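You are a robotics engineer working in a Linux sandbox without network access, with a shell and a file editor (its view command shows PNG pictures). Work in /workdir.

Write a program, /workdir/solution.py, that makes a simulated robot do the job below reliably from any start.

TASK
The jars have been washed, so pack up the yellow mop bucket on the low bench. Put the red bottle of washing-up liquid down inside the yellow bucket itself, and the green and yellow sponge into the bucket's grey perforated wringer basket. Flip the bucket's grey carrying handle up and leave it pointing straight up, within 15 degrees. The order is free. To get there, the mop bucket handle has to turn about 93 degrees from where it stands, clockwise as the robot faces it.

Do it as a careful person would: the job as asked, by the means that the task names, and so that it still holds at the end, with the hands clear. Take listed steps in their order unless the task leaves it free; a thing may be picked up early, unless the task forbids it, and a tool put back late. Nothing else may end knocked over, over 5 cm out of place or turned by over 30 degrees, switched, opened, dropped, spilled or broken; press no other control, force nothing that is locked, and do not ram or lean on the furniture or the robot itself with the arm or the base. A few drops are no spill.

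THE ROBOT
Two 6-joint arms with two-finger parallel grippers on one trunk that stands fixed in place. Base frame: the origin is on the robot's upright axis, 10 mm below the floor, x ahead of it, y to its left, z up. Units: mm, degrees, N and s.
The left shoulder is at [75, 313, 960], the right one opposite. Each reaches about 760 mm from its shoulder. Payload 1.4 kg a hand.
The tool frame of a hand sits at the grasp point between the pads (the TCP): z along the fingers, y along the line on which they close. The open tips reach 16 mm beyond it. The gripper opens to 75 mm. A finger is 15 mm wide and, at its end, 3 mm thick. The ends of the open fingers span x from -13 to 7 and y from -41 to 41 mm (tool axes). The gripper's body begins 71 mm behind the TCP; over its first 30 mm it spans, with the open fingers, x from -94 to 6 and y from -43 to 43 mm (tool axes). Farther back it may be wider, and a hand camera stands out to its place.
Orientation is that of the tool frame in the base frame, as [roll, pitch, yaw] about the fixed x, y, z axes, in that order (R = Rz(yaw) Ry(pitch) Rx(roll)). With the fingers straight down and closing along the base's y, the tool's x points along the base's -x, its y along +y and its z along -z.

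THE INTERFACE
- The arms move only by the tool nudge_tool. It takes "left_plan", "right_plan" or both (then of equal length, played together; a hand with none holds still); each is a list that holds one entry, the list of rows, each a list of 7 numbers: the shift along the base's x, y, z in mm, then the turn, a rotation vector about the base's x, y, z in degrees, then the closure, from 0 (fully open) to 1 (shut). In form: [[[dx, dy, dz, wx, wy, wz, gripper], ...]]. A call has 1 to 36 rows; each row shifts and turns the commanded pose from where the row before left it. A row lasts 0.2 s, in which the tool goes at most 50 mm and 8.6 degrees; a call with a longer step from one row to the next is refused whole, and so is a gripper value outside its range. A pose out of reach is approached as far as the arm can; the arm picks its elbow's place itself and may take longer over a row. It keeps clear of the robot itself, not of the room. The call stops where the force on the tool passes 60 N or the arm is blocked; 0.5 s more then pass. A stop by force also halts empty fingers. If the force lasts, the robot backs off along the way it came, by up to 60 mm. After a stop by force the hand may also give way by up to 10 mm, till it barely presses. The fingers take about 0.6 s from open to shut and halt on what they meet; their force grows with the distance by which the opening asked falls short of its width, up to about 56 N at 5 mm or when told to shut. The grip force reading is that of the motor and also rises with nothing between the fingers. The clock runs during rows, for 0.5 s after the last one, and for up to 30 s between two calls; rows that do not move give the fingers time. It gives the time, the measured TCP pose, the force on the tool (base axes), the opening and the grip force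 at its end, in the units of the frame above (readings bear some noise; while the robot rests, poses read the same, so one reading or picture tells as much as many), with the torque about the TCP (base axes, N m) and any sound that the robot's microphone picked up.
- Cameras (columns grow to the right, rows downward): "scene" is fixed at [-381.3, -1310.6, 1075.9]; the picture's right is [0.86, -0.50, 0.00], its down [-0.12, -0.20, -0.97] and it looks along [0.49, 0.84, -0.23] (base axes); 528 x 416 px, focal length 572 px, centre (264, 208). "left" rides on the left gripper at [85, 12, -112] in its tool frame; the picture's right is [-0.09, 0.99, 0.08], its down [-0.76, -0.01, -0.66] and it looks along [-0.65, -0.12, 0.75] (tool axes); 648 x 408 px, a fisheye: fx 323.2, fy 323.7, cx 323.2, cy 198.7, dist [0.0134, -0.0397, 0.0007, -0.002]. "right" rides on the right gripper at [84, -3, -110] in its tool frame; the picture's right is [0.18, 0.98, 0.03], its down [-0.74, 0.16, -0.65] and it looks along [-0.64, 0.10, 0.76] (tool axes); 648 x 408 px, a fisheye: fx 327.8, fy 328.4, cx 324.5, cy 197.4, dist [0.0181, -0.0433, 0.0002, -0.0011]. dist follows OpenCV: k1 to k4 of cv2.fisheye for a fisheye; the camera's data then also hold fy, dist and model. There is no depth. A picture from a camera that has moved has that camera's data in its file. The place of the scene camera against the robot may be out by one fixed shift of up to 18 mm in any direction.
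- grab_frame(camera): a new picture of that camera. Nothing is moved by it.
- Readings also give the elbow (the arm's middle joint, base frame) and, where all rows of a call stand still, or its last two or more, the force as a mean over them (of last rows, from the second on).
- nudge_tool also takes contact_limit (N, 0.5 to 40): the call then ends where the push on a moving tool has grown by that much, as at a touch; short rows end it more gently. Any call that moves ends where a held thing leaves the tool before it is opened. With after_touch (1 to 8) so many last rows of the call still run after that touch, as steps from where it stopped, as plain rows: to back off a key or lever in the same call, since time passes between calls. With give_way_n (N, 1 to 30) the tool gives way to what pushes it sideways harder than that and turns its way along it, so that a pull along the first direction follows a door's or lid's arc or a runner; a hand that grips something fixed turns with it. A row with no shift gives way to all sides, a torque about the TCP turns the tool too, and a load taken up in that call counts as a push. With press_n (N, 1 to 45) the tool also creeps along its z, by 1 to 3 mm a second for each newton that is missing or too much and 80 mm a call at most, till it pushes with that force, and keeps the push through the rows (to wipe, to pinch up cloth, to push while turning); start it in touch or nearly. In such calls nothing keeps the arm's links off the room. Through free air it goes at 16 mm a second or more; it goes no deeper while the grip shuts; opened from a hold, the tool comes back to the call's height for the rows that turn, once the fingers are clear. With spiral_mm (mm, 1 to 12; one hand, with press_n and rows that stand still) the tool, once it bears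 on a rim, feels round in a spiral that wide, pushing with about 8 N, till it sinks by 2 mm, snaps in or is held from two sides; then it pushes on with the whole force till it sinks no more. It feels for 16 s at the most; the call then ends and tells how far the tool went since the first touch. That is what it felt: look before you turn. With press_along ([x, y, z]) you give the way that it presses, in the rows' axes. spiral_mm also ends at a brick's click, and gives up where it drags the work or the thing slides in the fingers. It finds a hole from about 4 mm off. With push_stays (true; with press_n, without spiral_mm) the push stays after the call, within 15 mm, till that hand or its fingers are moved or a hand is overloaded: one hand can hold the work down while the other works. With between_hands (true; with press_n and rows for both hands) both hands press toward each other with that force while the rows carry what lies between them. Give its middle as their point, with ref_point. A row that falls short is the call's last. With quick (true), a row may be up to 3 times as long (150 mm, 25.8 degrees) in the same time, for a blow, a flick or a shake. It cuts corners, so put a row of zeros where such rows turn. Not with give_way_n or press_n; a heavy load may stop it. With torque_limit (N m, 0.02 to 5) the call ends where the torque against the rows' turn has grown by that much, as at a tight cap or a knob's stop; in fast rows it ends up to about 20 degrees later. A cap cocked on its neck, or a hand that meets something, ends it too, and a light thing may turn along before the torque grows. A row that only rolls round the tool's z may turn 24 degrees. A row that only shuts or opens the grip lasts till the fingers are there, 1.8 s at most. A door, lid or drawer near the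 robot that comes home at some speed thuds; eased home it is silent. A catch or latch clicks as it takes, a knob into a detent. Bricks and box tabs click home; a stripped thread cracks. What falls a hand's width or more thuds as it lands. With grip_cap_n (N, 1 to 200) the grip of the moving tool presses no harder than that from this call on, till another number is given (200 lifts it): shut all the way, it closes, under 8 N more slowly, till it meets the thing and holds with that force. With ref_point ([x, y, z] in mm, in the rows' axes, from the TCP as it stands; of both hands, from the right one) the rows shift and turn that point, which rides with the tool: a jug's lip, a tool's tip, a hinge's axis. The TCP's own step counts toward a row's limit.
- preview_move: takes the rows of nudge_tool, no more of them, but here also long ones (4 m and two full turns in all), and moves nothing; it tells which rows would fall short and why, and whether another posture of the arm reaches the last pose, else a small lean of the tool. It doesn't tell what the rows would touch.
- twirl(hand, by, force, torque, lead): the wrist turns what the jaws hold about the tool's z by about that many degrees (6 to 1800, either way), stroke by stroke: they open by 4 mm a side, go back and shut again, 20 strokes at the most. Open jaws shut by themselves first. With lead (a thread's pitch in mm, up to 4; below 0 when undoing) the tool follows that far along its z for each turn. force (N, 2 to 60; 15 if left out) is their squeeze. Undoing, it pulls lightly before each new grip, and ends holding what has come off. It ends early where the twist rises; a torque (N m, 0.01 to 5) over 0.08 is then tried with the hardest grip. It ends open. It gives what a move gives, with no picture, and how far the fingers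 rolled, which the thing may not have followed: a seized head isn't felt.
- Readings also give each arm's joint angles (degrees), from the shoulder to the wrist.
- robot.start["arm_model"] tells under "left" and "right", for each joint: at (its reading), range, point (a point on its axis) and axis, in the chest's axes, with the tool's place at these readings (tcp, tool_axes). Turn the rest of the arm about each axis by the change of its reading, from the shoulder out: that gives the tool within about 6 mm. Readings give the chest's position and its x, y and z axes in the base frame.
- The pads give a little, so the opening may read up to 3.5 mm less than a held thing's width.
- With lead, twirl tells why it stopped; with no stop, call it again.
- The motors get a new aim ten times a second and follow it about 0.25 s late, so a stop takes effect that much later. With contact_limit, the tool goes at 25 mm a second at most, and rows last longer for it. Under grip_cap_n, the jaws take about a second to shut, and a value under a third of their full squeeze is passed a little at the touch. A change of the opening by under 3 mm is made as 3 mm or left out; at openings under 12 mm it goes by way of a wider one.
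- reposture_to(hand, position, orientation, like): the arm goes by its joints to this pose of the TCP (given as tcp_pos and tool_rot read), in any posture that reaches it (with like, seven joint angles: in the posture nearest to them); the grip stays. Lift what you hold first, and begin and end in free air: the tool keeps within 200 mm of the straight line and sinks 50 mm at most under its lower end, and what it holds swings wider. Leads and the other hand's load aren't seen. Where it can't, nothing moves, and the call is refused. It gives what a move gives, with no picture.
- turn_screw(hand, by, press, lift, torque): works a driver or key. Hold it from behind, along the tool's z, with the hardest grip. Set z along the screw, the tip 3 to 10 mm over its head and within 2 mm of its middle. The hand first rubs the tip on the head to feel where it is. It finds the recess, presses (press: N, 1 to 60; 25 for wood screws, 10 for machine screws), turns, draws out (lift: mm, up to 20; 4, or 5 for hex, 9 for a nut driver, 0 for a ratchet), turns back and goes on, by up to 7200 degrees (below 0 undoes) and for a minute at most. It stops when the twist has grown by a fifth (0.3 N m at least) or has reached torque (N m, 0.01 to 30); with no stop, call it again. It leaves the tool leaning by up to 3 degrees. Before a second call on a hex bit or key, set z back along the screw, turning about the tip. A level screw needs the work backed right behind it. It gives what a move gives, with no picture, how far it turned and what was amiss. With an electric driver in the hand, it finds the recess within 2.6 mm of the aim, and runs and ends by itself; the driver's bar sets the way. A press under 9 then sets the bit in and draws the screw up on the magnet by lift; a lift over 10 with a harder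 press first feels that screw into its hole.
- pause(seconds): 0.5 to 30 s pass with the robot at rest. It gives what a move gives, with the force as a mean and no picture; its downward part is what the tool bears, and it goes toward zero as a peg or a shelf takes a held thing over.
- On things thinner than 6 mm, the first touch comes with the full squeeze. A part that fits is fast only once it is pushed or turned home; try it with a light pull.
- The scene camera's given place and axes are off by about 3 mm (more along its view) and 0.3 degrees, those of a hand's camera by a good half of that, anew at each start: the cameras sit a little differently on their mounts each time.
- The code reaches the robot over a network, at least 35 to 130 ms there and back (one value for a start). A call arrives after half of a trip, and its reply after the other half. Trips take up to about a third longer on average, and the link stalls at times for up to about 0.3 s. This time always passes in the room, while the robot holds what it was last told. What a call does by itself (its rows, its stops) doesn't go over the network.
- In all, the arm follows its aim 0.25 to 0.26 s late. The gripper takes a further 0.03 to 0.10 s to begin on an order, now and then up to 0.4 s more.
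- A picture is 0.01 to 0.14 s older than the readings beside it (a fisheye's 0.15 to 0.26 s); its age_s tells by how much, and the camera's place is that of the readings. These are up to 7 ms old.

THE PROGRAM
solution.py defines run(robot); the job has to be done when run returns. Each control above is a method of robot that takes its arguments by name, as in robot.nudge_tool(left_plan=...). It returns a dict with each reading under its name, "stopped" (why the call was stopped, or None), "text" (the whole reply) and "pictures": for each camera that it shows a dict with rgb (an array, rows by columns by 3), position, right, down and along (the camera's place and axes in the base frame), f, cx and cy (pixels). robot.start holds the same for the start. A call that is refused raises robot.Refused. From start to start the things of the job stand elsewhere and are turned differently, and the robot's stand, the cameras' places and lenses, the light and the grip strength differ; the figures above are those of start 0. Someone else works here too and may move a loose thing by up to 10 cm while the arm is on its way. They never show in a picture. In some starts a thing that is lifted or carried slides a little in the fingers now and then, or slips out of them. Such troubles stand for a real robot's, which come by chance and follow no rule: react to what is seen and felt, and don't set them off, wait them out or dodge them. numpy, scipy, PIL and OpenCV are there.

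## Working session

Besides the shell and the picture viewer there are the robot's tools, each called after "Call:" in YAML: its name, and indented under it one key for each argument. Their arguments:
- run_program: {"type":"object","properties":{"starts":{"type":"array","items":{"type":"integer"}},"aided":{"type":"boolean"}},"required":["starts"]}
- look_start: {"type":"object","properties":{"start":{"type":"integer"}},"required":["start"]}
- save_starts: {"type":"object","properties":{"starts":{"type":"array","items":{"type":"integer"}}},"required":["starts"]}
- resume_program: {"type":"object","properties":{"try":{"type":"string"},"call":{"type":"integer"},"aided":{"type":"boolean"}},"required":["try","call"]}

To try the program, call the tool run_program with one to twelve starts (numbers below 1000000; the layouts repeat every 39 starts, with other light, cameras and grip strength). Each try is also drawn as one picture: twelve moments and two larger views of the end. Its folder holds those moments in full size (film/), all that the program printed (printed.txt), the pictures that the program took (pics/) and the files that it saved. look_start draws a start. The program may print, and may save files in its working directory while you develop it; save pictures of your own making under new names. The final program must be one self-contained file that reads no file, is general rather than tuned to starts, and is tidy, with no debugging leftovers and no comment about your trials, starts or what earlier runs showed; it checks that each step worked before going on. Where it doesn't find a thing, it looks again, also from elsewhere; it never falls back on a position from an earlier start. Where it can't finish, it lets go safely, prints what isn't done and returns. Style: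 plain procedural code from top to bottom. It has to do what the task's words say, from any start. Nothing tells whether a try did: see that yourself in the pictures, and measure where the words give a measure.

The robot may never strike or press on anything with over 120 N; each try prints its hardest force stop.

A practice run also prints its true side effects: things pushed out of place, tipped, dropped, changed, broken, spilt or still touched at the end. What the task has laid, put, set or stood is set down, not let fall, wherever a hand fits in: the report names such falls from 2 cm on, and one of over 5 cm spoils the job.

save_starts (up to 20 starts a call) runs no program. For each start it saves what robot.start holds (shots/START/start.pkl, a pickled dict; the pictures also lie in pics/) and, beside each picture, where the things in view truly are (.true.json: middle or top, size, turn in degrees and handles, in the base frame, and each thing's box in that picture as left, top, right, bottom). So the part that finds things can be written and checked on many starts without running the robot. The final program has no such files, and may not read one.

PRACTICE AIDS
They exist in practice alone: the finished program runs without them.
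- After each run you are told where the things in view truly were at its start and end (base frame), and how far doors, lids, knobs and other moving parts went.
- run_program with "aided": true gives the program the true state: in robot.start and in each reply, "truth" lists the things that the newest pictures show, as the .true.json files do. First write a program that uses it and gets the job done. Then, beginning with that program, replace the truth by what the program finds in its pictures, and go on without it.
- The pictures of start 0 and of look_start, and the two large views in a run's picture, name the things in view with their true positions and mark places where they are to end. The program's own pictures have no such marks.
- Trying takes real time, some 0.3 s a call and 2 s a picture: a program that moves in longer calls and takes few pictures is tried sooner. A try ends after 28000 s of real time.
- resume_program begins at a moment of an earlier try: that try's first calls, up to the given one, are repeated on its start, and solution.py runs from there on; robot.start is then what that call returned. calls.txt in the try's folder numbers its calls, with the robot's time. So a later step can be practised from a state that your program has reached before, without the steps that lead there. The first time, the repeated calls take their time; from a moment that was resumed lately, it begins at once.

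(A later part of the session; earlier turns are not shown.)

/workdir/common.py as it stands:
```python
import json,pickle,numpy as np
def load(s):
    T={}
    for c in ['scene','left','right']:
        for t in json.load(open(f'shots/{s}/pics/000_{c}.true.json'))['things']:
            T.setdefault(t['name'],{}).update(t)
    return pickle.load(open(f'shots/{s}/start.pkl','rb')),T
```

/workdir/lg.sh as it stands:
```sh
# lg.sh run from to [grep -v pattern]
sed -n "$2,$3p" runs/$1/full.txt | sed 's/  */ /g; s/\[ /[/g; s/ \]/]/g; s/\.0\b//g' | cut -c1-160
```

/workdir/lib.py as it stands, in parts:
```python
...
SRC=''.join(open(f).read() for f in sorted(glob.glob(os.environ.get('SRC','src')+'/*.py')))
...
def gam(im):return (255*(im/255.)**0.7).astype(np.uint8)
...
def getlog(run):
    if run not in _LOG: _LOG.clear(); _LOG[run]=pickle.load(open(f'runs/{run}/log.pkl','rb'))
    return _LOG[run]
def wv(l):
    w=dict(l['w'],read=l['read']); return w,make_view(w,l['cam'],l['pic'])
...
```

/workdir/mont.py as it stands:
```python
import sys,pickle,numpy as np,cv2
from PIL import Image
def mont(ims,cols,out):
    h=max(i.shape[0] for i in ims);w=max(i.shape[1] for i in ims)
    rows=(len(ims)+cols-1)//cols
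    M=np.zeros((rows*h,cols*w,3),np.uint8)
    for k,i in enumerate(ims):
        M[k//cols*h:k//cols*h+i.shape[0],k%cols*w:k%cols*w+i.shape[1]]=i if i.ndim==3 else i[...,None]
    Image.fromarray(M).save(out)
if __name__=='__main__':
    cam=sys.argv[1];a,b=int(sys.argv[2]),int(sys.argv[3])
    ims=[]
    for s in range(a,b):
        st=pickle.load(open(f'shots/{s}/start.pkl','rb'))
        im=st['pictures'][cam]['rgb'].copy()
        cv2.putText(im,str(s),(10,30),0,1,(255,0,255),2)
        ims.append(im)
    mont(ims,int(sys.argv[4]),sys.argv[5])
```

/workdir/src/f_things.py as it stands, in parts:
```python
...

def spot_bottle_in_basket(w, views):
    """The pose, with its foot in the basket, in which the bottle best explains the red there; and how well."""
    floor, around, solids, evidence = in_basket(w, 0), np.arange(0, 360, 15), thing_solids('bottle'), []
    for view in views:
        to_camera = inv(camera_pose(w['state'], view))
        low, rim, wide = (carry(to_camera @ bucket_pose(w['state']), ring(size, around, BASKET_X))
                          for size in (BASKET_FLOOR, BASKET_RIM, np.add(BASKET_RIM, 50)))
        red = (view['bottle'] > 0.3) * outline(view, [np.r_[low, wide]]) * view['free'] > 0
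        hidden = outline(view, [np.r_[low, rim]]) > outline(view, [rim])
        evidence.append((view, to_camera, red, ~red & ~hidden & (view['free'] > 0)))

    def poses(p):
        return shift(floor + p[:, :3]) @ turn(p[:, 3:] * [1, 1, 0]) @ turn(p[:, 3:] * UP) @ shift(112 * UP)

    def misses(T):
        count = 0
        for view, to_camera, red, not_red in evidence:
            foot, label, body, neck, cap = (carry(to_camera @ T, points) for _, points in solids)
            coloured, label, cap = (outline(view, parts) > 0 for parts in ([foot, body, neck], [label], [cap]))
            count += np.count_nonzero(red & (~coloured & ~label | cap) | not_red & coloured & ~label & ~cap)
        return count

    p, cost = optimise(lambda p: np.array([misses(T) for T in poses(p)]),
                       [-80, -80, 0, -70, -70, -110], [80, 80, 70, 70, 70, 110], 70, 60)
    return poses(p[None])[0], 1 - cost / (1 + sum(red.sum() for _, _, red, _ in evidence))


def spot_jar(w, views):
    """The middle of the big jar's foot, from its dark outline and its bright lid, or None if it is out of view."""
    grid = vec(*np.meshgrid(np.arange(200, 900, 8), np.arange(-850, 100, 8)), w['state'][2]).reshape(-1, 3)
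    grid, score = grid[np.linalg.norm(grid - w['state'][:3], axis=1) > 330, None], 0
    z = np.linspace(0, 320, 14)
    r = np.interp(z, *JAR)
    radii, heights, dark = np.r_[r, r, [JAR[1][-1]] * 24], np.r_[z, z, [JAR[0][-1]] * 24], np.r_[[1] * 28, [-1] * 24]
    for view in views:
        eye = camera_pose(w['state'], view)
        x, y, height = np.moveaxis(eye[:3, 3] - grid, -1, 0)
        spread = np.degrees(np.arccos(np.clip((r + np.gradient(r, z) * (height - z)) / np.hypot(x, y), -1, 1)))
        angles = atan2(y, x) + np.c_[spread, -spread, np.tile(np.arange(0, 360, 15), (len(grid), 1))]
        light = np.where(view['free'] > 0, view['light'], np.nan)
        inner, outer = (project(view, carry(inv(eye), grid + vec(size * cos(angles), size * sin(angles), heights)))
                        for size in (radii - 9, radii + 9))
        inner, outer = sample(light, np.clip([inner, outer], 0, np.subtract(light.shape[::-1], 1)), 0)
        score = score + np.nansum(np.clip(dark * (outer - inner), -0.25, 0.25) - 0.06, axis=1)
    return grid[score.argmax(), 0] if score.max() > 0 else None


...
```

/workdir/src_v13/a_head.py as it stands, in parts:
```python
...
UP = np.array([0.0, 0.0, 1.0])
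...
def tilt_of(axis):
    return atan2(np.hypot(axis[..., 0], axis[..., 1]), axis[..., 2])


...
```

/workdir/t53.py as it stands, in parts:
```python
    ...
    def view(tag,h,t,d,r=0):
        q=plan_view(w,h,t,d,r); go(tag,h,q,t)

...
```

```bash
cd /workdir && cat src/i_steps.py
```

```text
# ---------------------------------------------------------------- the steps of the job

def inspect(robot, w, hand, target, distance):
    """Parks the other arm and looks down on a point with this one."""
    other = next(name for name in SIDE if name != hand)
    if not np.allclose(w[other]['goal'], PARK[other]):
        travel(robot, w, other, PARK[other])
    travel(robot, w, hand, plan_view(w, hand, target, distance))
    set_grip(robot, w, hand, OPEN)
    view = look(robot, w, hand)
    if view['tracked'] is not None:
        w['touching'] = False
    return view


def inspect_bucket(robot, w, hand):
    inspect(robot, w, hand, w['state'][:3] + 200 * UP, 420)


def calibrate(robot, w, hand):
    """Views of the bucket with the wrist turned either way, which tell the joints' errors apart."""
    views = []
    for roll, distance in ((-80, 480), (80, 400)):
        travel(robot, w, hand, plan_view(w, hand, w['state'][:3] + 200 * UP, distance, roll))
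        views.append(look(robot, w, hand))
    return views


def survey(robot, w, views):
    """Looks over the bench with each hand, for the jar, the loose things and how the handle stands."""
    close_views = []
    for hand, name in (('left', 'bottle'), ('right', 'sponge')):
        views.append(inspect(robot, w, hand, beside_bucket(w, 280 * SIDE[hand]), 680))
        w['jar'] = spot_jar(w, views)
        close_views += calibrate(robot, w, hand)
        w[name] = spot_thing(w, views[-1], name)
    angle, clarity = spot_handle(w, close_views)
    if abs(angle) < 70 and clarity > 5:
        w['handle'] = angle
    return True


def bucket_stays(robot, w, hand):
    before = bucket_pose(w['state'])
    for camera in (hand, 'scene'):
        look(robot, w, camera)
    return np.linalg.norm(carry(bucket_pose(w['state']) - before, vec([-120, 120], 0, 0)), axis=1).max() < 15


def check_bucket(robot, w, hand):
    if not bucket_stays(robot, w, hand):
        raise RuntimeError('the bucket has moved')


def find_bucket(robot, w, views):
    """Finds the bucket in the views, or else in new ones from high up on either side."""
    for azimuth in (-35, 0, -60, 30):
        if search_bucket(w, views):
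            return True
        for hand, side in SIDE.items():
            follow(robot, w, hand, [np.array([azimuth * side, 0, 85, 75, 90, 0])], 150)
        views[:] = [grab(robot, w, camera) for camera in ('scene', *SIDE)]
    return search_bucket(w, views)


def beside_bucket(w, left, ahead=0):
    away = unit(w['state'][:3] * [1, 1, 0])
    return w['state'][:3] + left * np.cross(UP, away) + ahead * away


def find_bottle_in_basket(robot, w, hand):
    """Tells if the bottle has fallen into the basket, and finds from three views how it rests there."""
    spot = in_basket(w, 110)
    views = [inspect(robot, w, hand, spot, 340)]
    if not shows_in(w, views[0], 'bottle', 'basket'):
        return False
    w['bottle'], aside = shift(spot), 120 * unit(np.cross(UP, spot - ARM_BASE[hand]))
    views += [inspect(robot, w, hand, spot + side * aside, 320) for side in (1, -1)]
    w['bottle'], match = spot_bottle_in_basket(w, views)
    if match < 0.6:
        raise RuntimeError('the bottle lies in the basket with no cap to take it by')
    return True


def find_thing(robot, w, name):
    """Looks for a thing on the bench, where it last was and then all round the bucket; for a bottle that has slipped
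    out, in the basket first. Gives the hand to take it."""
    hand = nearest_hand(w['state'][:3])
    if name == w['dropped'] == 'bottle' and find_bottle_in_basket(robot, w, hand):
        return hand
    side = 1 if name == 'bottle' else -1
    for left, ahead in ((None, None), (280, 0), (0, -200), (-280, 0), (200, 220), (-200, 220), (420, -150)):
        if left is not None:
            spot = beside_bucket(w, side * left, ahead)
            seen = spot_thing(w, inspect(robot, w, nearest_hand(spot), spot, 660), name)
            seen = spot_thing(w, look(robot, w, 'scene'), name) if seen is None else seen
        else:
            seen = w[name]
        for _ in range(3):
            if seen is None:
                break
            w[name], spot = seen, seen[:3, 3] + (name == 'bottle') * 60 * UP
            hand = nearest_hand(spot)
            seen = spot_thing(w, inspect(robot, w, hand, spot, 290), name)
            if seen is not None and np.linalg.norm((seen - w[name])[:3, 3]) < 40:
                w[name] = seen
                return hand
    raise RuntimeError(f'the {name} is not to be seen on the bench')


def haul(robot, w, hand, T, stroke):
    """Moves the tool from a pose by a stroke against a load, making up for the arm's give."""
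    slide(robot, w, hand, shift(stroke) @ T, 35)
    slide(robot, w, hand, shift(stroke + np.clip(-lag(w, hand) @ unit(stroke), 0, 45) * unit(stroke)) @ T, 35)


def push(robot, w, hand, spot, stroke, on_bucket=True):
    """Sets the shut fingertips down at a spot beside a thing, moves them by a stroke and lifts them."""
    cost, way_in, way_out = plan_push(w, hand, spot, stroke, on_bucket)
    if cost > 75:
        raise RuntimeError('there is no room for a push')
    set_grip(robot, w, hand, 0)
    travel(robot, w, hand, reachable(w, hand, way_in[-1]))
    check_bucket(robot, w, hand)
    w['touching'] = True
    for stage in (5, 3, 1):
        move_in(robot, w, hand, way_in[stage])
    slide(robot, w, hand, way_in[0], 35)
    haul(robot, w, hand, way_in[0], stroke)
    follow(robot, w, hand, reachable(w, hand, way_out), 50)


def draw_sponge_near(robot, w, hand, fault):
    """Wipes a far-off sponge toward the arm, the way that leaves the most room to take it. Tells if it did."""
    if span(hand, w['sponge'][:3, 3]) < 440:
        return False
    options = []
    for aside in (0, -35, 35):
        heading = bearing(hand, w['sponge'][:3, 3]) + aside
        stroke = -55 * vec(cos(heading), sin(heading), 0)
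        cost, way = plan_wipe(w, hand, stroke)
        faults = plan_grasp(dict(w, sponge=shift(stroke) @ w['sponge']), hand, 'sponge')[1:]
        options.append((sum(faults) + abs(aside) / 70 + lack(75, cost), way))
    least, (above, near, *wipe) = min(options, key=lambda entry: entry[0])
    if least > fault - 1:
        return False
    travel(robot, w, hand, reachable(w, hand, above))
    move_in(robot, w, hand, near)
    for T in wipe:
        slide(robot, w, hand, T, 35)
    return True


def drag(robot, w, hand, stroke):
    """Pinches the bucket's rim and draws it along, raised a little on that side so that it does not tip."""
    cost, T = plan_drag(w, hand, stroke)
    if cost > 90:
        raise RuntimeError('there is no room to move the bucket')
    travel(robot, w, hand, reachable(w, hand, shift(70 * UP) @ T))
    check_bucket(robot, w, hand)
    w['touching'] = True
    for height in (40, 0):
        move_in(robot, w, hand, shift(height * UP) @ T)
    try:
        set_grip(robot, w, hand, 0)
        slide(robot, w, hand, shift(8 * UP) @ T, 35, 3.5)
        haul(robot, w, hand, shift(8 * UP) @ T, stroke)
        relax(robot, w, hand)
        slide(robot, w, hand, shift(-8 * UP) @ tool_pose(w, hand), 35, 0.0)
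    finally:
        relax(robot, w, hand, 0.0)
        set_grip(robot, w, hand, OPEN)
    slide(robot, w, hand, shift(45 * UP) @ tool_pose(w, hand))


def slide_bucket(robot, w, stroke):
    """Drags the bucket by its rim or pushes it low on its wall, whichever there is more room for."""
    bucket = bucket_pose(w['state'])
    way, push_stroke = unit(stroke) @ bucket[:3, :3], stroke + 15 * unit(stroke)
    spot = carry(bucket, [120 * UP - way / np.hypot(way[0] / 168, way[1] / 124) - 18 * way])[0]
    drags = [(plan_drag(w, hand, stroke)[0] + 40 * ('bottle' in w['carrier']), hand, True) for hand in SIDE]
    pushes = [(plan_push(w, hand, spot, push_stroke)[0] + 5, hand, False) for hand in SIDE]
    _, hand, by_rim = min(drags + pushes)
    inspect_bucket(robot, w, hand)
    if np.linalg.norm(w['state'][:3] - bucket[:3, 3]) > 20:
        raise RuntimeError('the bucket has moved')
    if by_rim:
        drag(robot, w, hand, stroke)
    else:
        push(robot, w, hand, spot + w['state'][:3] - bucket[:3, 3], push_stroke)
    w['state'][:3] += stroke
    w['cov'][:4, :4] += np.diag([12.0, 12, 0, 5]) ** 2
    look(robot, w, 'scene')
    inspect_bucket(robot, w, hand)


def draw_bucket_near(robot, w, hand, name, fault):
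    """Draws the bucket toward the arm, as nearly lengthwise as may be, if that makes the room which the arm lacks.
    Tells if it did."""
    heading = bearing(hand, w['state'][:3])
    heading += np.clip((w['state'][3] - heading + 90) % 180 - 90, -35, 35)
    way, best = -vec(cos(heading), sin(heading), 0), (min(fault - 1.5, 9), 0)
    for distance in np.unique(np.minimum([30, 50, 70, 90, 115], MOST_DRAWN - (w['state'][:3] - w['home']) @ way)):
        if 12 < distance < 30 * best[0]:
            nearer = dict(w, state=w['state'] + np.r_[distance * way, np.zeros(25)])
            best = min(best, (sum(plan_grasp(nearer, hand, name)[1:]) + distance / 30, distance))
    if best[1]:
        slide_bucket(robot, w, best[1] * way)
    return best[1] > 0


def push_bucket_back(robot, w):
    """Pushes the bucket back if it has been drawn or nudged from its place. Tells if it is there."""
    if np.linalg.norm(w['home'] - w['state'][:3]) > 25:
        slide_bucket(robot, w, (w['home'] - w['state'][:3]) * [1, 1, 0])
    return np.linalg.norm(w['home'] - w['state'][:3]) <= 30


def take_hold(robot, w, hand, name, grasp):
    """Slides the open fingers round a thing and grips it."""
    slide(robot, w, hand, grasp, 60)
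    if settle(robot, w, hand):
        set_grip(robot, w, hand, 0 if name == 'bottle' else 22 + 29 * abs(w[name][2, 2]))
    if not holds(w, hand):
        set_grip(robot, w, hand, OPEN)
        slide(robot, w, hand, grasp @ BACK)
        raise RuntimeError(f'the fingers did not get round the {name}')


def pick_up(robot, w, hand, name, grasp):
    """Takes a last look from close by, grips the thing, lifts it a little and weighs it. A thing that seems far
    off its place is first looked for anew; if it still does, the error is the arm's own."""
    travel(robot, w, hand, reachable(w, hand, grasp @ BACK))
    for _ in range(2):
        moved = refit_thing(w, look(robot, w, hand), name)
        if moved is None or np.linalg.norm(moved) > (48 if w['mishaps'] else 28):
            raise RuntimeError(f'the {name} is no longer where it was')
        grasp, w[name] = shift(moved) @ np.array([grasp, w[name]])
        slide(robot, w, hand, grasp @ BACK, 60)
        settle(robot, w, hand)
    take_hold(robot, w, hand, name, grasp)
    w['held'], w['holding'] = inv(tool_pose(w, hand)) @ w[name], (hand, name)
    slide(robot, w, hand, shift(40 * UP) @ grasp, 70, 8.0 * (name == 'bottle'))
    settle(robot, w, hand)
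    if check_hold(robot, w) > (20 if w['mishaps'] else 7):
        raise RuntimeError(f'the {name} has slid down in the fingers')
    rise(robot, w, hand)


def spin_bottle(robot, w, hand):
    """Turns the lying bottle about its middle by a push on its foot, the way that brings its cap within reach."""
    middle, axis, options = w['bottle'][:3, 3], w['bottle'][:3, 2], []
    for way in (1, -1):
        turned = shift(middle) @ turn(50 * way * UP) @ shift(-middle) @ w['bottle']
        stroke = 105 * way * np.cross(axis, UP)
        spot = middle - 85 * axis - 0.6 * stroke
        cramped = plan_push(dict(w, bottle=None), hand, spot, stroke, on_bucket=False)[0] > 75
        hoist = plan_hoist(dict(w, bottle=turned), hand, middle + 87 * UP)[0]
        options.append(((cramped, hoist), spot, stroke, turned))
    _, spot, stroke, turned = min(options, key=lambda entry: entry[0])
    w['bottle'] = None
    push(robot, w, hand, spot, stroke, on_bucket=False)
    w['bottle'] = turned


def stand_up(robot, w, hand):
    """Hoists the fallen bottle by its cap, looks how it hangs, and stands it on the bench or in the basket."""
    on_bench = w['bottle'][2, 3] < w['state'][2] + BASKET_FLOOR[2]
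    middle = w['bottle'][:3, 3] + 87 * UP if on_bench else in_basket(w, 112)
    cost, way, hanging = plan_hoist(w, hand, middle)
    if cost > 60:
        if not on_bench:
            raise RuntimeError('the bottle cannot be reached in the basket')
        spin_bottle(robot, w, hand)
        return
    travel(robot, w, hand, reachable(w, hand, way[0] @ BACK))
    take_hold(robot, w, hand, 'bottle', way[0])
    w['held'], w['holding'] = inv(way[-1]) @ hanging, (hand, 'bottle')
    w['bottle'] = shift(middle) @ turn(atan2(hanging[1, 0], hanging[0, 0]) * UP)
    follow(robot, w, hand, reachable(w, hand, way[1:]), 50, 6.0)
    settle(robot, w, hand)
    w['held'] = spot_swivel(w, look(robot, w, hand))
    check_hold(robot, w)
    put_back(robot, w, hand, 'bottle')


def set_down(robot, w, hand, name, T):
    """Lowers the held thing onto what is under T, lets that take its weight, and opens the fingers."""
    slide(robot, w, hand, shift(-4 * UP) @ T, 35)
    for _ in range(1 + (name == 'bottle')):
        relax(robot, w, hand, 0.0)
    w['holding'], w[name] = None, tool_pose(w, hand) @ w['held']
    set_grip(robot, w, hand, RELEASE[name])


def put_back(robot, w, hand, name):
    T = w[name] @ inv(w['held'])
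    if np.linalg.norm((T - tool_pose(w, hand))[:3, 3]) > 50:
        travel(robot, w, hand, reachable(w, hand, shift(40 * UP) @ T))
    set_down(robot, w, hand, name, T)
    set_grip(robot, w, hand, OPEN)
    slide(robot, w, hand, T @ BACK)


def leave_in(robot, w, hand, name, way):
    """Sets the held thing down and draws the fingers out along a way. A sponge that comes along, wedged between
    them, is squared by a new grip and set down again."""
    for go in range(3):
        set_down(robot, w, hand, name, shift(4 * go * UP) @ way[0])
        w[name] = None
        relax(robot, w, hand)
        out, views = shift((way - way[0])[:, :3, 3]) @ tool_pose(w, hand), []
        for T in out[1:3]:
            slide(robot, w, hand, T, 60)
            views.append(look(robot, w, hand))
        if name == 'bottle' or go == 2 or not sponge_comes_along(*views):
            break
        slide(robot, w, hand, way[1], 60)
        set_grip(robot, w, hand, 51)
    follow(robot, w, hand, reachable(w, hand, way[3:6]), 70)


def put_in(robot, w, hand, name):
    """Carries the held thing over the bucket, lowers it in stages with a check after each, and lets go."""
    for _ in range(3):
        way, fault = plan_place(w, hand, name)
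        if fault > 13:
            raise RuntimeError(f'the place for the {name} is out of reach')
        travel(robot, w, hand, reachable(w, hand, bucket_pose(w['state']) @ way[-1]))
        if bucket_stays(robot, w, hand):
            break
    settle(robot, w, hand)
    w['touching'] = True
    for stage in (5, 3, 1):
        way = shift(check_hold(robot, w) * UP) @ way
        move_in(robot, w, hand, bucket_pose(w['state']) @ way[stage])
        check_bucket(robot, w, hand)
    leave_in(robot, w, hand, name, bucket_pose(w['state']) @ way)


def rise(robot, w, hand):
    """Lifts a hand that is over the bucket straight out of it, with what it holds."""
    T = tool_pose(w, hand)
    x, y, z = (inv(bucket_pose(w['state'])) @ T)[:3, 3]
    clear = {None: 335, 'sponge': 385, 'bottle': 505}[w['holding'] and w['holding'][1]]
    if ellipse_gap(x, y, *RIM[:2]) < 0 and z < clear:
        slide(robot, w, hand, shift((clear - z) * UP) @ T, 70)


def is_packed(robot, w, name):
    """Looks in its place for a thing that was carried, from above and then past the basket from either side."""
    if name not in w['carrier']:
        return False
    place, x = ('basket', BASKET_X) if name == 'sponge' else ('bucket', -105)
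    for aside, distance in ((0, 420), (-200, 520), (200, 520)):
        spot = carry(bucket_pose(w['state']), vec([x], aside, 185))[0]
        view = inspect(robot, w, nearest_hand(spot) if aside else w['carrier'][name], spot, distance)
        if name == w['dropped'] == 'bottle' and shows_in(w, view, name, 'basket'):
            break
        if shows_in(w, view, name, place):
            return True
    del w['carrier'][name]
    return False


def pack(robot, w, name):
    """One go at getting a thing to its place, or at bringing it or the bucket within reach. Tells if it is in."""
    if is_packed(robot, w, name):
        return True
    hand = find_thing(robot, w, name)
    if name == 'bottle' and tilt_of(w[name][:3, 2]) > 12:
        w['touching'] = True
        stand_up(robot, w, hand)
        inspect_bucket(robot, w, hand)
        return False
    grasp, pick_fault, place_fault = plan_grasp(w, hand, name)
    fault = pick_fault + place_fault
    if name == 'sponge' and fault > 1 and draw_sponge_near(robot, w, hand, fault):
        return False
    if pick_fault > 10:
        raise RuntimeError(f'the {name} is out of reach')
    if place_fault > 2 and draw_bucket_near(robot, w, hand, name, fault):
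        return False
    if place_fault > 11:
        raise RuntimeError(f'the place for the {name} is out of reach')
    pick_up(robot, w, hand, name, grasp)
    w['carrier'][name], w['dropped'] = hand, None
    put_in(robot, w, hand, name)
    return is_packed(robot, w, name)


def swing_handle(robot, w):
    """One stroke of the shut fingers that wedges under the handle and swings it upright. Gives the hand used."""
    (_, p), hand = min(((plan_handle(w, hand), hand) for hand in SIDE), key=lambda entry: entry[0][0])

    def touching(angles, off):
        T, _, out = handle_stroke(w, hand, p[None], np.array(angles, float))
        return shift(off * out[:, 0]) @ T[:, 0]

    face = np.sign(w['handle'])
    start = np.clip(w['handle'] + 10 * face, -HANDLE_DOWN, HANDLE_DOWN)
    inspect(robot, w, hand, w['state'][:3] + 250 * UP, 400)
    set_grip(robot, w, hand, 0)
    travel(robot, w, hand, reachable(w, hand, shift(40 * UP) @ touching([start], 35)[0]))
    check_bucket(robot, w, hand)
    w['touching'] = True
    move_in(robot, w, hand, touching([start], 25)[0])
    follow(robot, w, hand, reachable(w, hand, touching(np.linspace(start, 0, 16), -8)), 35)
    follow(robot, w, hand, reachable(w, hand, np.r_[touching([10 * face], -8), touching([15 * face], 45)]), 60)
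    w['handle'] = 0.0
    return hand


def raise_handle(robot, w):
    """Swings the handle up, and tells if it is then seen to stand upright."""
    hand = swing_handle(robot, w) if abs(w['handle']) > 7 else nearest_hand(w['state'][:3])
    views = [inspect(robot, w, hand, w['state'][:3] + 330 * UP, 420), look(robot, w, 'scene')]
    w['handle'] = spot_handle(w, views)[0]
    return abs(w['handle']) <= 7


def free_hands(robot, w):
    """After a mishap: lifts the hands out of the bucket, and puts what is still held back where it came from."""
    if w['holding']:
        with suppress(RuntimeError):
            check_hold(robot, w)
    look(robot, w, 'scene')
    for hand in SIDE:
        with suppress(RuntimeError):  # the trunk can be in the way, and then travel() finds a way round it
            rise(robot, w, hand)
    if w['holding']:
        put_back(robot, w, *w['holding'])


def park(robot, w):
    for hand in SIDE:
        travel(robot, w, hand, PARK[hand])
    return True


def attempt(robot, w, step, *arguments):
    """Repeats a step till it tells that it is done, unless the same kind of thing keeps going wrong."""
    w['mishaps'] = []
    for _ in range(14):
        try:
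            free_hands(robot, w)
            if step(robot, w, *arguments):
                return True
        except (RuntimeError, robot.Refused) as mishap:
            print(f'Mishap: {mishap}')
            w['mishaps'].append(''.join(filter(str.isalpha, str(mishap))))
            if w['mishaps'].count(w['mishaps'][-1]) == 5:
                break
    return False


def run(robot):
    w = {'read': dict(robot.start), 'mount': {}, 'state': np.r_[500, 0, 385, np.zeros(25)], 'cov': first_covariance(),
         'handle': HANDLE_DOWN, 'jar': None, 'bottle': None, 'sponge': None, 'held': pose(), 'holding': None,
         'carrier': {}, 'dropped': None, 'home': np.zeros(3), 'touching': False,
         'left': {'grip': 0.0}, 'right': {'grip': 0.0}}
    views = [make_view(w, camera, picture) for camera, picture in robot.start['pictures'].items()]
    for hand in SIDE:
        reset_arm(robot, w, hand)
    if not find_bucket(robot, w, views):
        print('Nothing is done: the mop bucket is not to be seen.')
        return
    attempt(robot, w, survey, views)
    w['home'] = w['state'][:3].copy()
    basket_is_far = bucket_pose(w['state'])[:2, 0] @ unit(w['state'][:2]) > 0.2
    done = {}
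    for name in ('sponge', 'bottle') if basket_is_far else ('bottle', 'sponge'):
        done[f'putting the {name} in'] = attempt(robot, w, pack, name)
        done[f'setting the {name} down without letting it fall'] = w['dropped'] != name
        attempt(robot, w, push_bucket_back)
    done['raising the handle'] = attempt(robot, w, raise_handle)
    done['pushing the bucket back to its place'] = attempt(robot, w, push_bucket_back)
    done['taking the hands away'] = attempt(robot, w, park)
    undone = [step for step in done if not done[step]]
    print(f'Not done: {", ".join(undone)}.' if undone else 'Done: the bucket is packed and its handle is up.')
```

```bash
cd /workdir && cat t111.py; echo ------; cat dev.py; echo ------; cat sp.sh; echo -----; cat dev_drop2.py; ls runs | tail -8; ls -t runs | head -3
```

```text
from lib import *
rows=[]
for run,i in (('091_start16',20),('091_start12',29),('091_start12',39)):
    L=getlog(run);w=wv(L[i+1])[0];V=[wv(l)[1] for l in L[i-2:i+1]]
    T,m=spot_bottle_in_basket(w,V);t=L[i]['truth']['washing-up liquid']
    print(m,T[:3,3]-t['centre'],tilt_of(T[:3,2]),t['tilt'],[camera_pose(w['state'],v)[:3,3].round() for v in V], w['state'][:3]-L[i]['truth']['mop bucket handle']['pivot']+246*UP)
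    rows.append(np.hstack([crop(w,v,'bottle',T,260) for v in V]+[crop(w,V[1],'bottle',T,260,img=np.dstack([(V[1]['bottle']>.3).astype(np.uint8)*200]*3))]))
cv2.imwrite('v_cmp.png',np.vstack(rows)[...,::-1])
------


# ================= DEV wrapper
import pickle as _pk, traceback as _tb, time as _time, copy as _copy, sys as _sys
class _Spy:
    def __init__(s, robot):
        s.r=robot; s.start=robot.start; s.Refused=robot.Refused; s.log=[]; s.calls=[]; s.last=dict(robot.start); s.truth={}; s.w=None
        s.note(robot.start)
        for c,p in robot.start['pictures'].items(): s.pic(c,p)
    def note(s,r):
        for t in r.get('truth') or []: s.truth.setdefault(t['name'],{}).update(t)
    def pic(s,c,p):
        st=[f.name for f in _tb.extract_stack() if f.name not in('call','wrapped','pic','grab','look','run','attempt','<module>') and not f.name.startswith('_run')]
        s.log.append(dict(tag=f"c{len(s.calls)} {'/'.join(st[-2:])}",cam=c,pic=p,truth=_copy.deepcopy(s.truth),w=s.w and _copy.deepcopy({k:v for k,v in s.w.items() if k!='read'}),read={k:v for k,v in s.last.items() if k not in('pictures','truth','text')}))
    def __getattr__(s,name):
        def call(**kw):
            r=getattr(s.r,name)(**kw); s.last.update(r); s.note(r)
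            s.calls.append((name,kw,{k:v for k,v in r.items() if k!='pictures'}))
            if name=='grab_frame': s.pic(kw['camera'],r['pictures'][kw['camera']])
            else:
                x=[l for l in r['text'].splitlines() if not l.startswith(('t:','left_','right_','chest','left joints allow','right joints allow','stops so far','stopped','hardest'))]
                if x: print('!',len(s.calls)-1,' / '.join(x))
            return r
        return call
def _tt(n):
    t=SPY.truth.get({'bottle':'washing-up liquid'}.get(n,n))
    if not t: return np.zeros(3),0,0
    if n=='bottle': return np.array(t['centre']),t['yaw'],t['tilt']
    c=np.array(t['corners'])[:,:2];d=max([c[1]-c[0],c[2]-c[1]],key=np.linalg.norm)
    return np.array(t['centre']),atan2(d[1],d[0]),t['top_z']-t['centre'][2]
def _e(n,P):
    if P is None: return 'None'
    c,y,t=_tt(n); return f"{P[:3,3]-c} dyaw {(atan2(P[1,0],P[0,0])-y+90)%180-90:.0f} tilt {np.degrees(np.arccos(np.clip(P[2,2],-1,1))):.0f}/{t}"
def _B(w):
    hd=SPY.truth.get('mop bucket handle')
    return f"B {w['state'][:3]-hd['pivot']+246*UP} {hd['pivot'][:2]} {hd['now']}" if hd else f"B {w['state'][:4]}"
def _h(w,h): return f"{h[0]} lag {lag(w,h)} w {w['read'][h+'_width']} {w['read'][h+'_grasp_force']}"
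def _P(*a): print(f"[{len(SPY.log)-1} c{len(SPY.calls)} t{SPY.last['t']:.0f}]",*a)
def _hook(name,after,before=None):
    f=globals()[name]
    def wrapped(*a,**k):
        if before: before(*a,**k)
        r=f(*a,**k)
        if after: after(r,*a,**k)
        return r
    globals()[name]=wrapped
_M={}
_hook('make_view',lambda r,w,*a:setattr(SPY,'w',w))
_hook('fit_thing',lambda r,*a:_M.update(m=round(r[1],2)))
_hook('optimise',lambda r,*a:_M.update(p=r[0],c=round(r[1],1)))
_hook('spot_thing',lambda r,w,v,n:_P('spot',n,v['camera'],_e(n,r),_M.get('m'),_B(w)))
_hook('refit_thing',lambda r,w,v,n,*a:_P('refit',n,r,_M.get('m'),'was',_e(n,w[n]),_B(w)))
_hook('spot_jar',lambda r,*a:_P('jar',r,SPY.truth.get('jar lid',{}).get('centre')))
_hook('search_bucket',lambda r,w,v:print('SEARCH' if len(SPY.log)>3 else 'search',len(SPY.log)-1,r,w['state'][:4]-_M['s'],_B(w)),lambda w,v:_M.update(s=w['state'][:4].copy()))
_hook('plan_grasp',lambda r,w,h,n:_P('plan',n,h,np.round(r[1:],1),'q',joints_for(w,h,r[0])[0].round(),'held',(inv(r[0])@w[n])[:3,3].round()))
_hook('plan_place',lambda r,w,h,n:_P('place',round(r[1],1),_M['p'],_h(w,h),f"W {w[h]['weight']:.1f}",_e(n,tool_pose(w,h)@w['held'])))
_hook('plan_push',lambda r,w,h,s,d,*a,**k:_P('push',h,carry(inv(bucket_pose(w['state'])),s[None])[0].round(),round(r[0]),_M['p'].round(1)))
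_hook('plan_wipe',lambda r,w,h,s:_P('wipe',h,round(r[0]),_M['p'].round(),round(span(h,_tt('sponge')[0]))))
def _iou(r,a,b):
    z=outline(b,[carry(inv(b['mount']),vec(*np.meshgrid([-45,45],[-35,35],[-30,45])).reshape(-1,3))])*b['free']
    f,s=(cv2.morphologyEx((v['sponge']>.08)*z,cv2.MORPH_OPEN,np.ones((15,15)))>0 for v in(a,b));_P('along',r,f.sum(),s.sum(),round((f&s).sum()/((f|s).sum()+1),2),'z',round(_tt('sponge')[0][2]-SPY.w['state'][2]))
_hook('sponge_comes_along',_iou)
_hook('plan_drag',lambda r,w,h,s:_P('push',h,'[drag]',round(r[0]),_M['p'].round()))
_hook('spot_bottle_in_basket',lambda r,w,v:_P('inbasket',round(r[1],2),_M['p'].round(),_e('bottle',r[0])))
_hook('check_hold',lambda r,rb,w:w['holding'][1]=='bottle' and _P('slid',r,_h(w,w['holding'][0])))
_hook('plan_hoist',lambda r,w,h,m:_P('standup',h,round(r[0]),_M['p'].round(),round(span(h,r[1][0,:3,3]))))
_hook('spot_swivel',lambda r,w,v:_P('swivel',_M['p'],_M['m'],_e('bottle',tool_pose(w,v['camera'])@r)))
_hook('plan_handle',lambda r,w,h:_P('plan_handle',h,round(r[0],1),r[1].round()))
_hook('spot_handle',lambda r,w,v:print('handle',np.round(r),_B(w)))
_hook('is_packed',lambda r,rb,w,n:_M.pop('ip') and _P('packed',n,r,carry(inv(bucket_pose(w['state'])),_tt(n)[0][None])[0],_tt(n)[2],_B(w)),lambda rb,w,n:_M.update(ip=n in w['carrier']))
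_hook('slide_bucket',lambda r,rb,w,s:print('drawn',s,w['state'][:3]-w['home'],round(w['state'][3]),_B(w)))
def _grip(r,rb,w,h,width,*a):
    fn=_sys._getframe(2).f_code.co_name
    if fn in('take_hold','set_down','stand_up','drag'): rb.grab_frame(camera=h); _P('grip',fn,_h(w,h),_B(w))
_hook('set_grip',_grip)
_hook('settle',lambda r,rb,w,h:np.linalg.norm(lag(w,h))>5 and _P('  settle',_h(w,h),round(w[h]['weight'],1)))
def _sl(r,rb,w,h,*a):
    fn=_sys._getframe(2).f_code.co_name
    if fn in('move_in','haul'): fn=_sys._getframe(3).f_code.co_name
    if fn!='slide': _P('  mv',fn,_h(w,h),_e(w['holding'][1],tool_pose(w,h)@w['held']) if w['holding'] else '',_B(w))
_hook('slide',_sl);_hook('follow',lambda r,rb,w,h,*a:_sys._getframe(2).f_code.co_name in('slide','travel','settle') or _P('  fl',_sys._getframe(2).f_code.co_name,_h(w,h),_B(w)))
_run=run
def run(robot):
    global SPY
    np.set_printoptions(precision=1,suppress=True,linewidth=200)
    SPY=_Spy(robot)
    import io,contextlib
    buf=io.StringIO()
    with contextlib.redirect_stdout(buf):
        try: _run(SPY)
        except Exception: print('CRASH',_tb.format_exc()[-900:].replace('\n','\nCRASH '))
    open('full.txt','w').write(buf.getvalue())
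    print(*[l[:90] for l in buf.getvalue().splitlines() if l.startswith(('Mishap','CRASH','{','Not','Done','!'))][-12:],sep='\n')
    _pk.dump(SPY.log,open('log.pkl','wb')); _pk.dump(SPY.calls,open('calls.pkl','wb'))
------
# sp.sh run pattern count : log from first match, brief
n=$(grep -n "$2" runs/$1/full.txt | head -1 | cut -d: -f1); sh lg.sh $1 $n 9999 | sed 's/ B \[.*//; s/ c[0-9]* t[0-9]*\]/]/; s/\. / /g; s/\.\]/]/g' | grep -v -E "${4:-NONE}" | head -$3
-----

_put_in=put_in
def put_in(robot,w,hand,name):
    if name==DROP and not _M.get('dropped'):
        _M['dropped']=1;a=95+(w["state"][0]*977)%25
        slide(robot,w,hand,shift(DH*UP)@tool_pose(w,hand))
        T=tool_pose(w,hand);T=pose((turn(vec(33*cos(a),33*sin(a),0))@T)[:3,:3],T[:3,3])
        slide(robot,w,hand,T);set_grip(robot,w,hand,OPEN);relax(robot,w,hand,0.0);robot.pause(seconds=2)
        raise RuntimeError('test drop')
    _put_in(robot,w,hand,name)
_attempt=attempt
def attempt(robot,w,step,*a):
    if step is raise_handle or (a and isinstance(a[0],str) and a[0]!=DROP): return True
    return _attempt(robot,w,step,*a)
087_start7874
088_start7874
089_start7903
090_start7874
091_start12
091_start16
091_start25
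091_start3
091_start12
091_start25
091_start3
```

```bash
cd /workdir && export OMP_NUM_THREADS=1 OPENBLAS_NUM_THREADS=1 && cat lib.py | head -40; for r in 091_start25 091_start3 091_start16 091_start12; do echo $r; grep -n inbasket runs/$r/full.txt | cut -c1-170; done
```

```text
import pickle,glob,sys,time,os
from common import *
from mont import mont
SRC=''.join(open(f).read() for f in sorted(glob.glob(os.environ.get('SRC','src')+'/*.py')))
exec(SRC)
from vis0 import truepose
np.set_printoptions(precision=2,suppress=True,linewidth=220)
def replay(run,upto=99):
    L=pickle.load(open(run+'/log.pkl','rb'))[:upto]
    w=dict(read=L[0]['read'],mount={},state=np.r_[500,0,385,np.zeros(25)],cov=first_covariance(),handle=93.)
    V=[make_view(w,l['cam'],l['pic']) for l in L[:3]];search_bucket(w,V)
    for l in L[3:]:
        w['read']=l['read'];V.append(make_view(w,l['cam'],l['pic']));track_bucket(w,V[-1])
    return w,V,L
def gam(im):return (255*(im/255.)**0.7).astype(np.uint8)
_LOG={}
def getlog(run):
    if run not in _LOG: _LOG.clear(); _LOG[run]=pickle.load(open(f'runs/{run}/log.pkl','rb'))
    return _LOG[run]
def wv(l):
    w=dict(l['w'],read=l['read']); return w,make_view(w,l['cam'],l['pic'])
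def tpose(l,n):
    t=l['truth'][{'bottle':'washing-up liquid'}.get(n,n)]
    if n=='bottle': return shift(t['centre'])@turn(t['yaw']*UP),t['tilt']
    c=np.array(t['corners'])[:,:2];d=max([c[1]-c[0],c[2]-c[1]],key=np.linalg.norm)
    return shift(t['centre'])@turn(atan2(d[1],d[0])*UP),t['top_z']-t['centre'][2]
def crop(w,v,n,T,size=320,text='',img=None):
    C=inv(camera_pose(w['state'],v))@T
    P=[project(v,carry(C,p)) for _,p in thing_solids(n)]
    A=np.vstack(P);s=size*.7/np.ptp(A,axis=0).max();o=size/2-s*(A.max(0)+A.min(0))/2
    im=cv2.warpAffine(gam(v['rgb']) if img is None else img,np.c_[s*np.eye(2),o],(size,size))
    for p in P: cv2.polylines(im,[cv2.convexHull(np.round(16*(s*p+o)).astype(np.int32))],True,(0,255,255),1,16,4)
    cv2.putText(im,text,(4,size-6),0,.45,(255,0,255),1);return im
091_start25
43:[29 c79 t194] inbasket 0.87 [ 15. -18.   5.  18.  12.  38.] [ 1.5  4.  -2.9] dyaw 5 tilt 22/21
55:[38 c109 t248] inbasket 0.88 [ 6.  5.  0. -0. -2. 37.] [ 2.7  4.4 -0. ] dyaw 2 tilt 2/0
64:[45 c129 t287] inbasket 0.89 [10.  3.  0.  0. -2. 38.] [2.6 6.5 0.1] dyaw 4 tilt 2/0
091_start3
23:[20 c53 t137] inbasket 0.82 [ 17. -10.   1.  -1.  -1. -48.] [ 1.3  1.7 -1. ] dyaw -5 tilt 1/0
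091_start16
22:[20 c53 t136] inbasket 0.82 [ 18.  56.  12.  48. -16. -19.] [ 5.6  4.7 -9.1] dyaw -2 tilt 51/49
25:[24 c60 t149] inbasket 0.83 [ 20.  55.  13.  49. -17. -16.] [ 7.5  3.6 -8.8] dyaw -0 tilt 52/49
28:[28 c67 t163] inbasket 0.83 [ 19.  55.  13.  49. -16. -18.] [ 6.6  4.2 -8.2] dyaw -1 tilt 52/49
31:[32 c74 t176] inbasket 0.83 [ 20.  54.  13.  49. -17. -17.] [ 6.5  3.8 -8.3] dyaw -1 tilt 52/49
34:[36 c81 t190] inbasket 0.83 [ 21.  55.  13.  48. -17. -20.] [ 5.8  5.6 -7. ] dyaw -3 tilt 51/49
091_start12
42:[29 c80 t190] inbasket 0.85 [ 10.  16.  14.  28.  17. -75.] [ 4.4 -2.2 -6.6] dyaw 1 tilt 33/30
57:[39 c115 t270] inbasket 0.86 [ 51.   2.  13.   2. -49.  89.] [-0.8 -0.9 -4.6] dyaw 2 tilt 49/49
60:[43 c122 t283] inbasket 0.87 [ 51.   2.  13.   1. -49.  88.] [-0.5 -0.1 -4.4] dyaw 1 tilt 49/49
63:[47 c129 t295] inbasket 0.85 [ 51.   2.  13.   1. -49.  89.] [-0.6  0.4 -3.7] dyaw 2 tilt 49/49
66:[51 c136 t308] inbasket 0.85 [ 50.   2.  14.   1. -49.  90.] [-0.7  0.5 -2.2] dyaw 2 tilt 49/49
69:[55 c143 t321] inbasket 0.86 [ 50.   1.  13.   1. -48. -93.] [-0.9  0.4 -2.7] dyaw 1 tilt 48/49
```

```bash
cd /workdir && export OMP_NUM_THREADS=1 OPENBLAS_NUM_THREADS=1 && cat > t112.py <<'EOF'
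from lib import *
import inspect as _i
src=SRC[SRC.index('def spot_bottle_in_basket'):SRC.index('def spot_jar')]
variants={'base':[],
 'thr.2':[("> 0.3)","> 0.2)")],
 'notred<.12':[("~red & ~hidden","(view['bottle'] < 0.12) & ~hidden")],
 'both':[("> 0.3)","> 0.22)"),("~red & ~hidden","(view['bottle'] < 0.1) & ~hidden")],
 'dil':[("~red & ~hidden","(cv2.dilate(red.astype(np.uint8), np.ones((5, 5))) == 0) & ~hidden")]}
sel=sys.argv[1:]
for run,i in (('091_start25',29),('091_start25',38),('091_start3',20),('091_start16',20),('091_start12',29),('091_start12',39)):
    L=getlog(run);w=wv(L[i+1])[0];V=[wv(l)[1] for l in L[i-2:i+1]];t=L[i]['truth']['washing-up liquid']
    if run=='091_start25' and i==29: print(t)
    for k in sel:
        s=src
        for a,b in variants[k]: assert a in s; s=s.replace(a,b)
        exec(s)
        T,m=spot_bottle_in_basket(w,V)
        print(run,i,k,round(m,2),(T[:3,3]-t['centre']).round(1),round(tilt_of(T[:3,2])),t['tilt'],'B',(w['state'][:3]-L[i]['truth']['mop bucket handle']['pivot']+246*UP).round(1),flush=True)
EOF
(timeout 550 python3 t112.py base thr.2 > o1.txt &  timeout 550 python3 t112.py both dil > o2.txt; wait); sort o1.txt o2.txt | cut -c1-400
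```

```text
091_start12 29 base 0.85 [ 4.4 -2.2 -6.6] 33 30 B [ 0.3 -2.4 -1.4]
091_start12 29 both 0.41 [70.9 14.2 34.7] 44 30 B [ 0.3 -2.4 -1.4]
091_start12 29 dil 0.88 [ 4.  -2.  -5.1] 34 30 B [ 0.3 -2.4 -1.4]
091_start12 29 thr.2 0.35 [67.6 27.6 33.2] 45 30 B [ 0.3 -2.4 -1.4]
091_start12 39 base 0.86 [-0.8 -0.9 -4.6] 49 49 B [-1.7 -2.6 -0.9]
091_start12 39 both 0.46 [-0.7 -0.9 -3.5] 51 49 B [-1.7 -2.6 -0.9]
091_start12 39 dil 0.93 [-1.4 -1.  -1.6] 50 49 B [-1.7 -2.6 -0.9]
091_start12 39 thr.2 0.39 [-1.  -1.1 -3.9] 50 49 B [-1.7 -2.6 -0.9]
091_start16 20 base 0.82 [ 5.6  4.7 -9.1] 51 49 B [ 2.8  0.4 -1.2]
091_start16 20 both 0.57 [ 4.9  2.9 -7.9] 53 49 B [ 2.8  0.4 -1.2]
091_start16 20 dil 0.91 [ 4.9  3.2 -6.7] 53 49 B [ 2.8  0.4 -1.2]
091_start16 20 thr.2 0.53 [ 5.3  4.  -8.4] 53 49 B [ 2.8  0.4 -1.2]
091_start25 29 base 0.87 [ 1.5  4.  -2.9] 22 21 B [-0.1  2.7  0.9]
091_start25 29 both 0.87 [1.5 4.8 0.2] 22 21 B [-0.1  2.7  0.9]
091_start25 29 dil 0.94 [1.9 4.5 0.4] 22 21 B [-0.1  2.7  0.9]
091_start25 29 thr.2 0.78 [ 1.5  4.6 -0. ] 22 21 B [-0.1  2.7  0.9]
091_start25 38 base 0.88 [ 2.7  4.4 -0. ] 2 0 B [-0.4  2.7  1.1]
091_start25 38 both 0.78 [  7.3   0.4 -15.2] 36 0 B [-0.4  2.7  1.1]
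091_start25 38 dil 0.94 [3.  4.9 0.2] 2 0 B [-0.4  2.7  1.1]
091_start25 38 thr.2 0.81 [2.  3.9 0.1] 1 0 B [-0.4  2.7  1.1]
091_start3 20 base 0.82 [ 1.3  1.7 -1. ] 1 0 B [ 0.  -0.1 -0.5]
091_start3 20 both 0.39 [65.1 45.6 26.3] 51 0 B [ 0.  -0.1 -0.5]
091_start3 20 dil 0.85 [0.7 2.  0.6] 1 0 B [ 0.  -0.1 -0.5]
091_start3 20 thr.2 0.33 [70.6 50.6 23.4] 53 0 B [ 0.  -0.1 -0.5]
{'name': 'washing-up liquid', 'centre': [455.0, 45.0, 654.0], 'size': [78.0, 50.0, 225.0], 'yaw': 33.0, 'tilt': 21, 'foot_top_z': [539.0, 768.0]}
{'name': 'washing-up liquid', 'centre': [455.0, 45.0, 654.0], 'size': [78.0, 50.0, 225.0], 'yaw': 33.0, 'tilt': 21, 'foot_top_z': [539.0, 768.0]}
```

```bash
cd /workdir && export OMP_NUM_THREADS=1 OPENBLAS_NUM_THREADS=1 && python3 - <<'EOF'
s=open('t112.py').read()
s=s.replace("sel=sys","""Y=lambda t:("(view['bottle'] > 0.3)",f"((view['bottle'] > {t}) & (view['yellow'] < 0.2))")
variants.update(y3d=[Y(.3)]+variants['dil'],y2d=[Y(.22)]+variants['dil'],y2=[Y(.22)],y25d7=[Y(.25),("~red & ~hidden","(cv2.dilate(red.astype(np.uint8), np.ones((7, 7))) == 0) & ~hidden")])
sel=sys""").replace("if run=='091_start25' and i==29: print(t)","")
open('t112.py','w').write(s)
EOF
(timeout 550 python3 t112.py y3d y2d > o1.txt &  timeout 550 python3 t112.py y2 y25d7 > o2.txt; wait); sort o1.txt o2.txt | cut -c1-400
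```

```text
091_start12 29 y2 0.51 [ 4.1 -1.7 -6.8] 33 30 B [ 0.3 -2.4 -1.4]
091_start12 29 y25d7 0.66 [ 3.5 -1.2 -2.9] 35 30 B [ 0.3 -2.4 -1.4]
091_start12 29 y2d 0.53 [ 3.8 -1.  -4.5] 34 30 B [ 0.3 -2.4 -1.4]
091_start12 29 y3d 0.85 [ 11.8   0.  -13.6] 39 30 B [ 0.3 -2.4 -1.4]
091_start12 39 y2 0.57 [-1.  -0.8 -4.2] 50 49 B [-1.7 -2.6 -0.9]
091_start12 39 y25d7 0.76 [-2.4 -0.7 -0.8] 51 49 B [-1.7 -2.6 -0.9]
091_start12 39 y2d 0.58 [-1.6 -0.8 -2.1] 51 49 B [-1.7 -2.6 -0.9]
091_start12 39 y3d 0.93 [-1.6 -0.9 -0.9] 50 49 B [-1.7 -2.6 -0.9]
091_start16 20 y2 0.64 [ 5.   3.6 -8.4] 53 49 B [ 2.8  0.4 -1.2]
091_start16 20 y25d7 0.78 [ 4.7  2.7 -7.7] 54 49 B [ 2.8  0.4 -1.2]
091_start16 20 y2d 0.67 [ 4.6  3.  -6.7] 54 49 B [ 2.8  0.4 -1.2]
091_start16 20 y3d 0.91 [ 4.9  3.2 -6.7] 53 49 B [ 2.8  0.4 -1.2]
091_start25 29 y2 0.89 [ 1.7  4.1 -1.7] 22 21 B [-0.1  2.7  0.9]
091_start25 29 y25d7 0.95 [1.7 4.3 1.9] 22 21 B [-0.1  2.7  0.9]
091_start25 29 y2d 0.93 [1.4 4.1 1. ] 22 21 B [-0.1  2.7  0.9]
091_start25 29 y3d 0.94 [1.7 4.5 0.4] 22 21 B [-0.1  2.7  0.9]
091_start25 38 y2 0.91 [2.1 4.1 0. ] 1 0 B [-0.4  2.7  1.1]
091_start25 38 y25d7 0.97 [ 3.5  4.9 -0. ] 2 0 B [-0.4  2.7  1.1]
091_start25 38 y2d 0.95 [2.5 4.3 0. ] 2 0 B [-0.4  2.7  1.1]
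091_start25 38 y3d 0.94 [2.9 4.8 0.2] 2 0 B [-0.4  2.7  1.1]
091_start3 20 y2 0.43 [ 0.3  2.4 -1.6] 1 0 B [ 0.  -0.1 -0.5]
091_start3 20 y25d7 0.5 [-0.5  2.9  2.8] 1 0 B [ 0.  -0.1 -0.5]
091_start3 20 y2d 0.44 [-1.   2.9  1.3] 1 0 B [ 0.  -0.1 -0.5]
091_start3 20 y3d 0.86 [0.7 2.  0.8] 1 0 B [ 0.  -0.1 -0.5]
```

```bash
cd /workdir && export OMP_NUM_THREADS=1 OPENBLAS_NUM_THREADS=1 && cat > t113.py <<'EOF'
from lib import *
rows=[]
for run,i in (('091_start3',19),('091_start12',28),('091_start16',19)):
    L=getlog(run);w,v=wv(L[i])
    r,g,b=cv2.split(cv2.GaussianBlur(v['rgb'].astype(np.float32),(0,0),1.0))
    m=(r-g-abs(g-b))/(r+30)
    f=lambda x:np.dstack([(x>.15)*255,(x>.22)*255,(x>.3)*255]).astype(np.uint8)
    rows.append(np.hstack([cv2.resize(x,None,fx=.7,fy=.7) for x in (gam(v['rgb']),f(v['bottle']),f(m))]))
cv2.imwrite('v_cmp.png',np.vstack(rows)[...,::-1])
EOF
python3 t113.py
```

```text
(no output)
```

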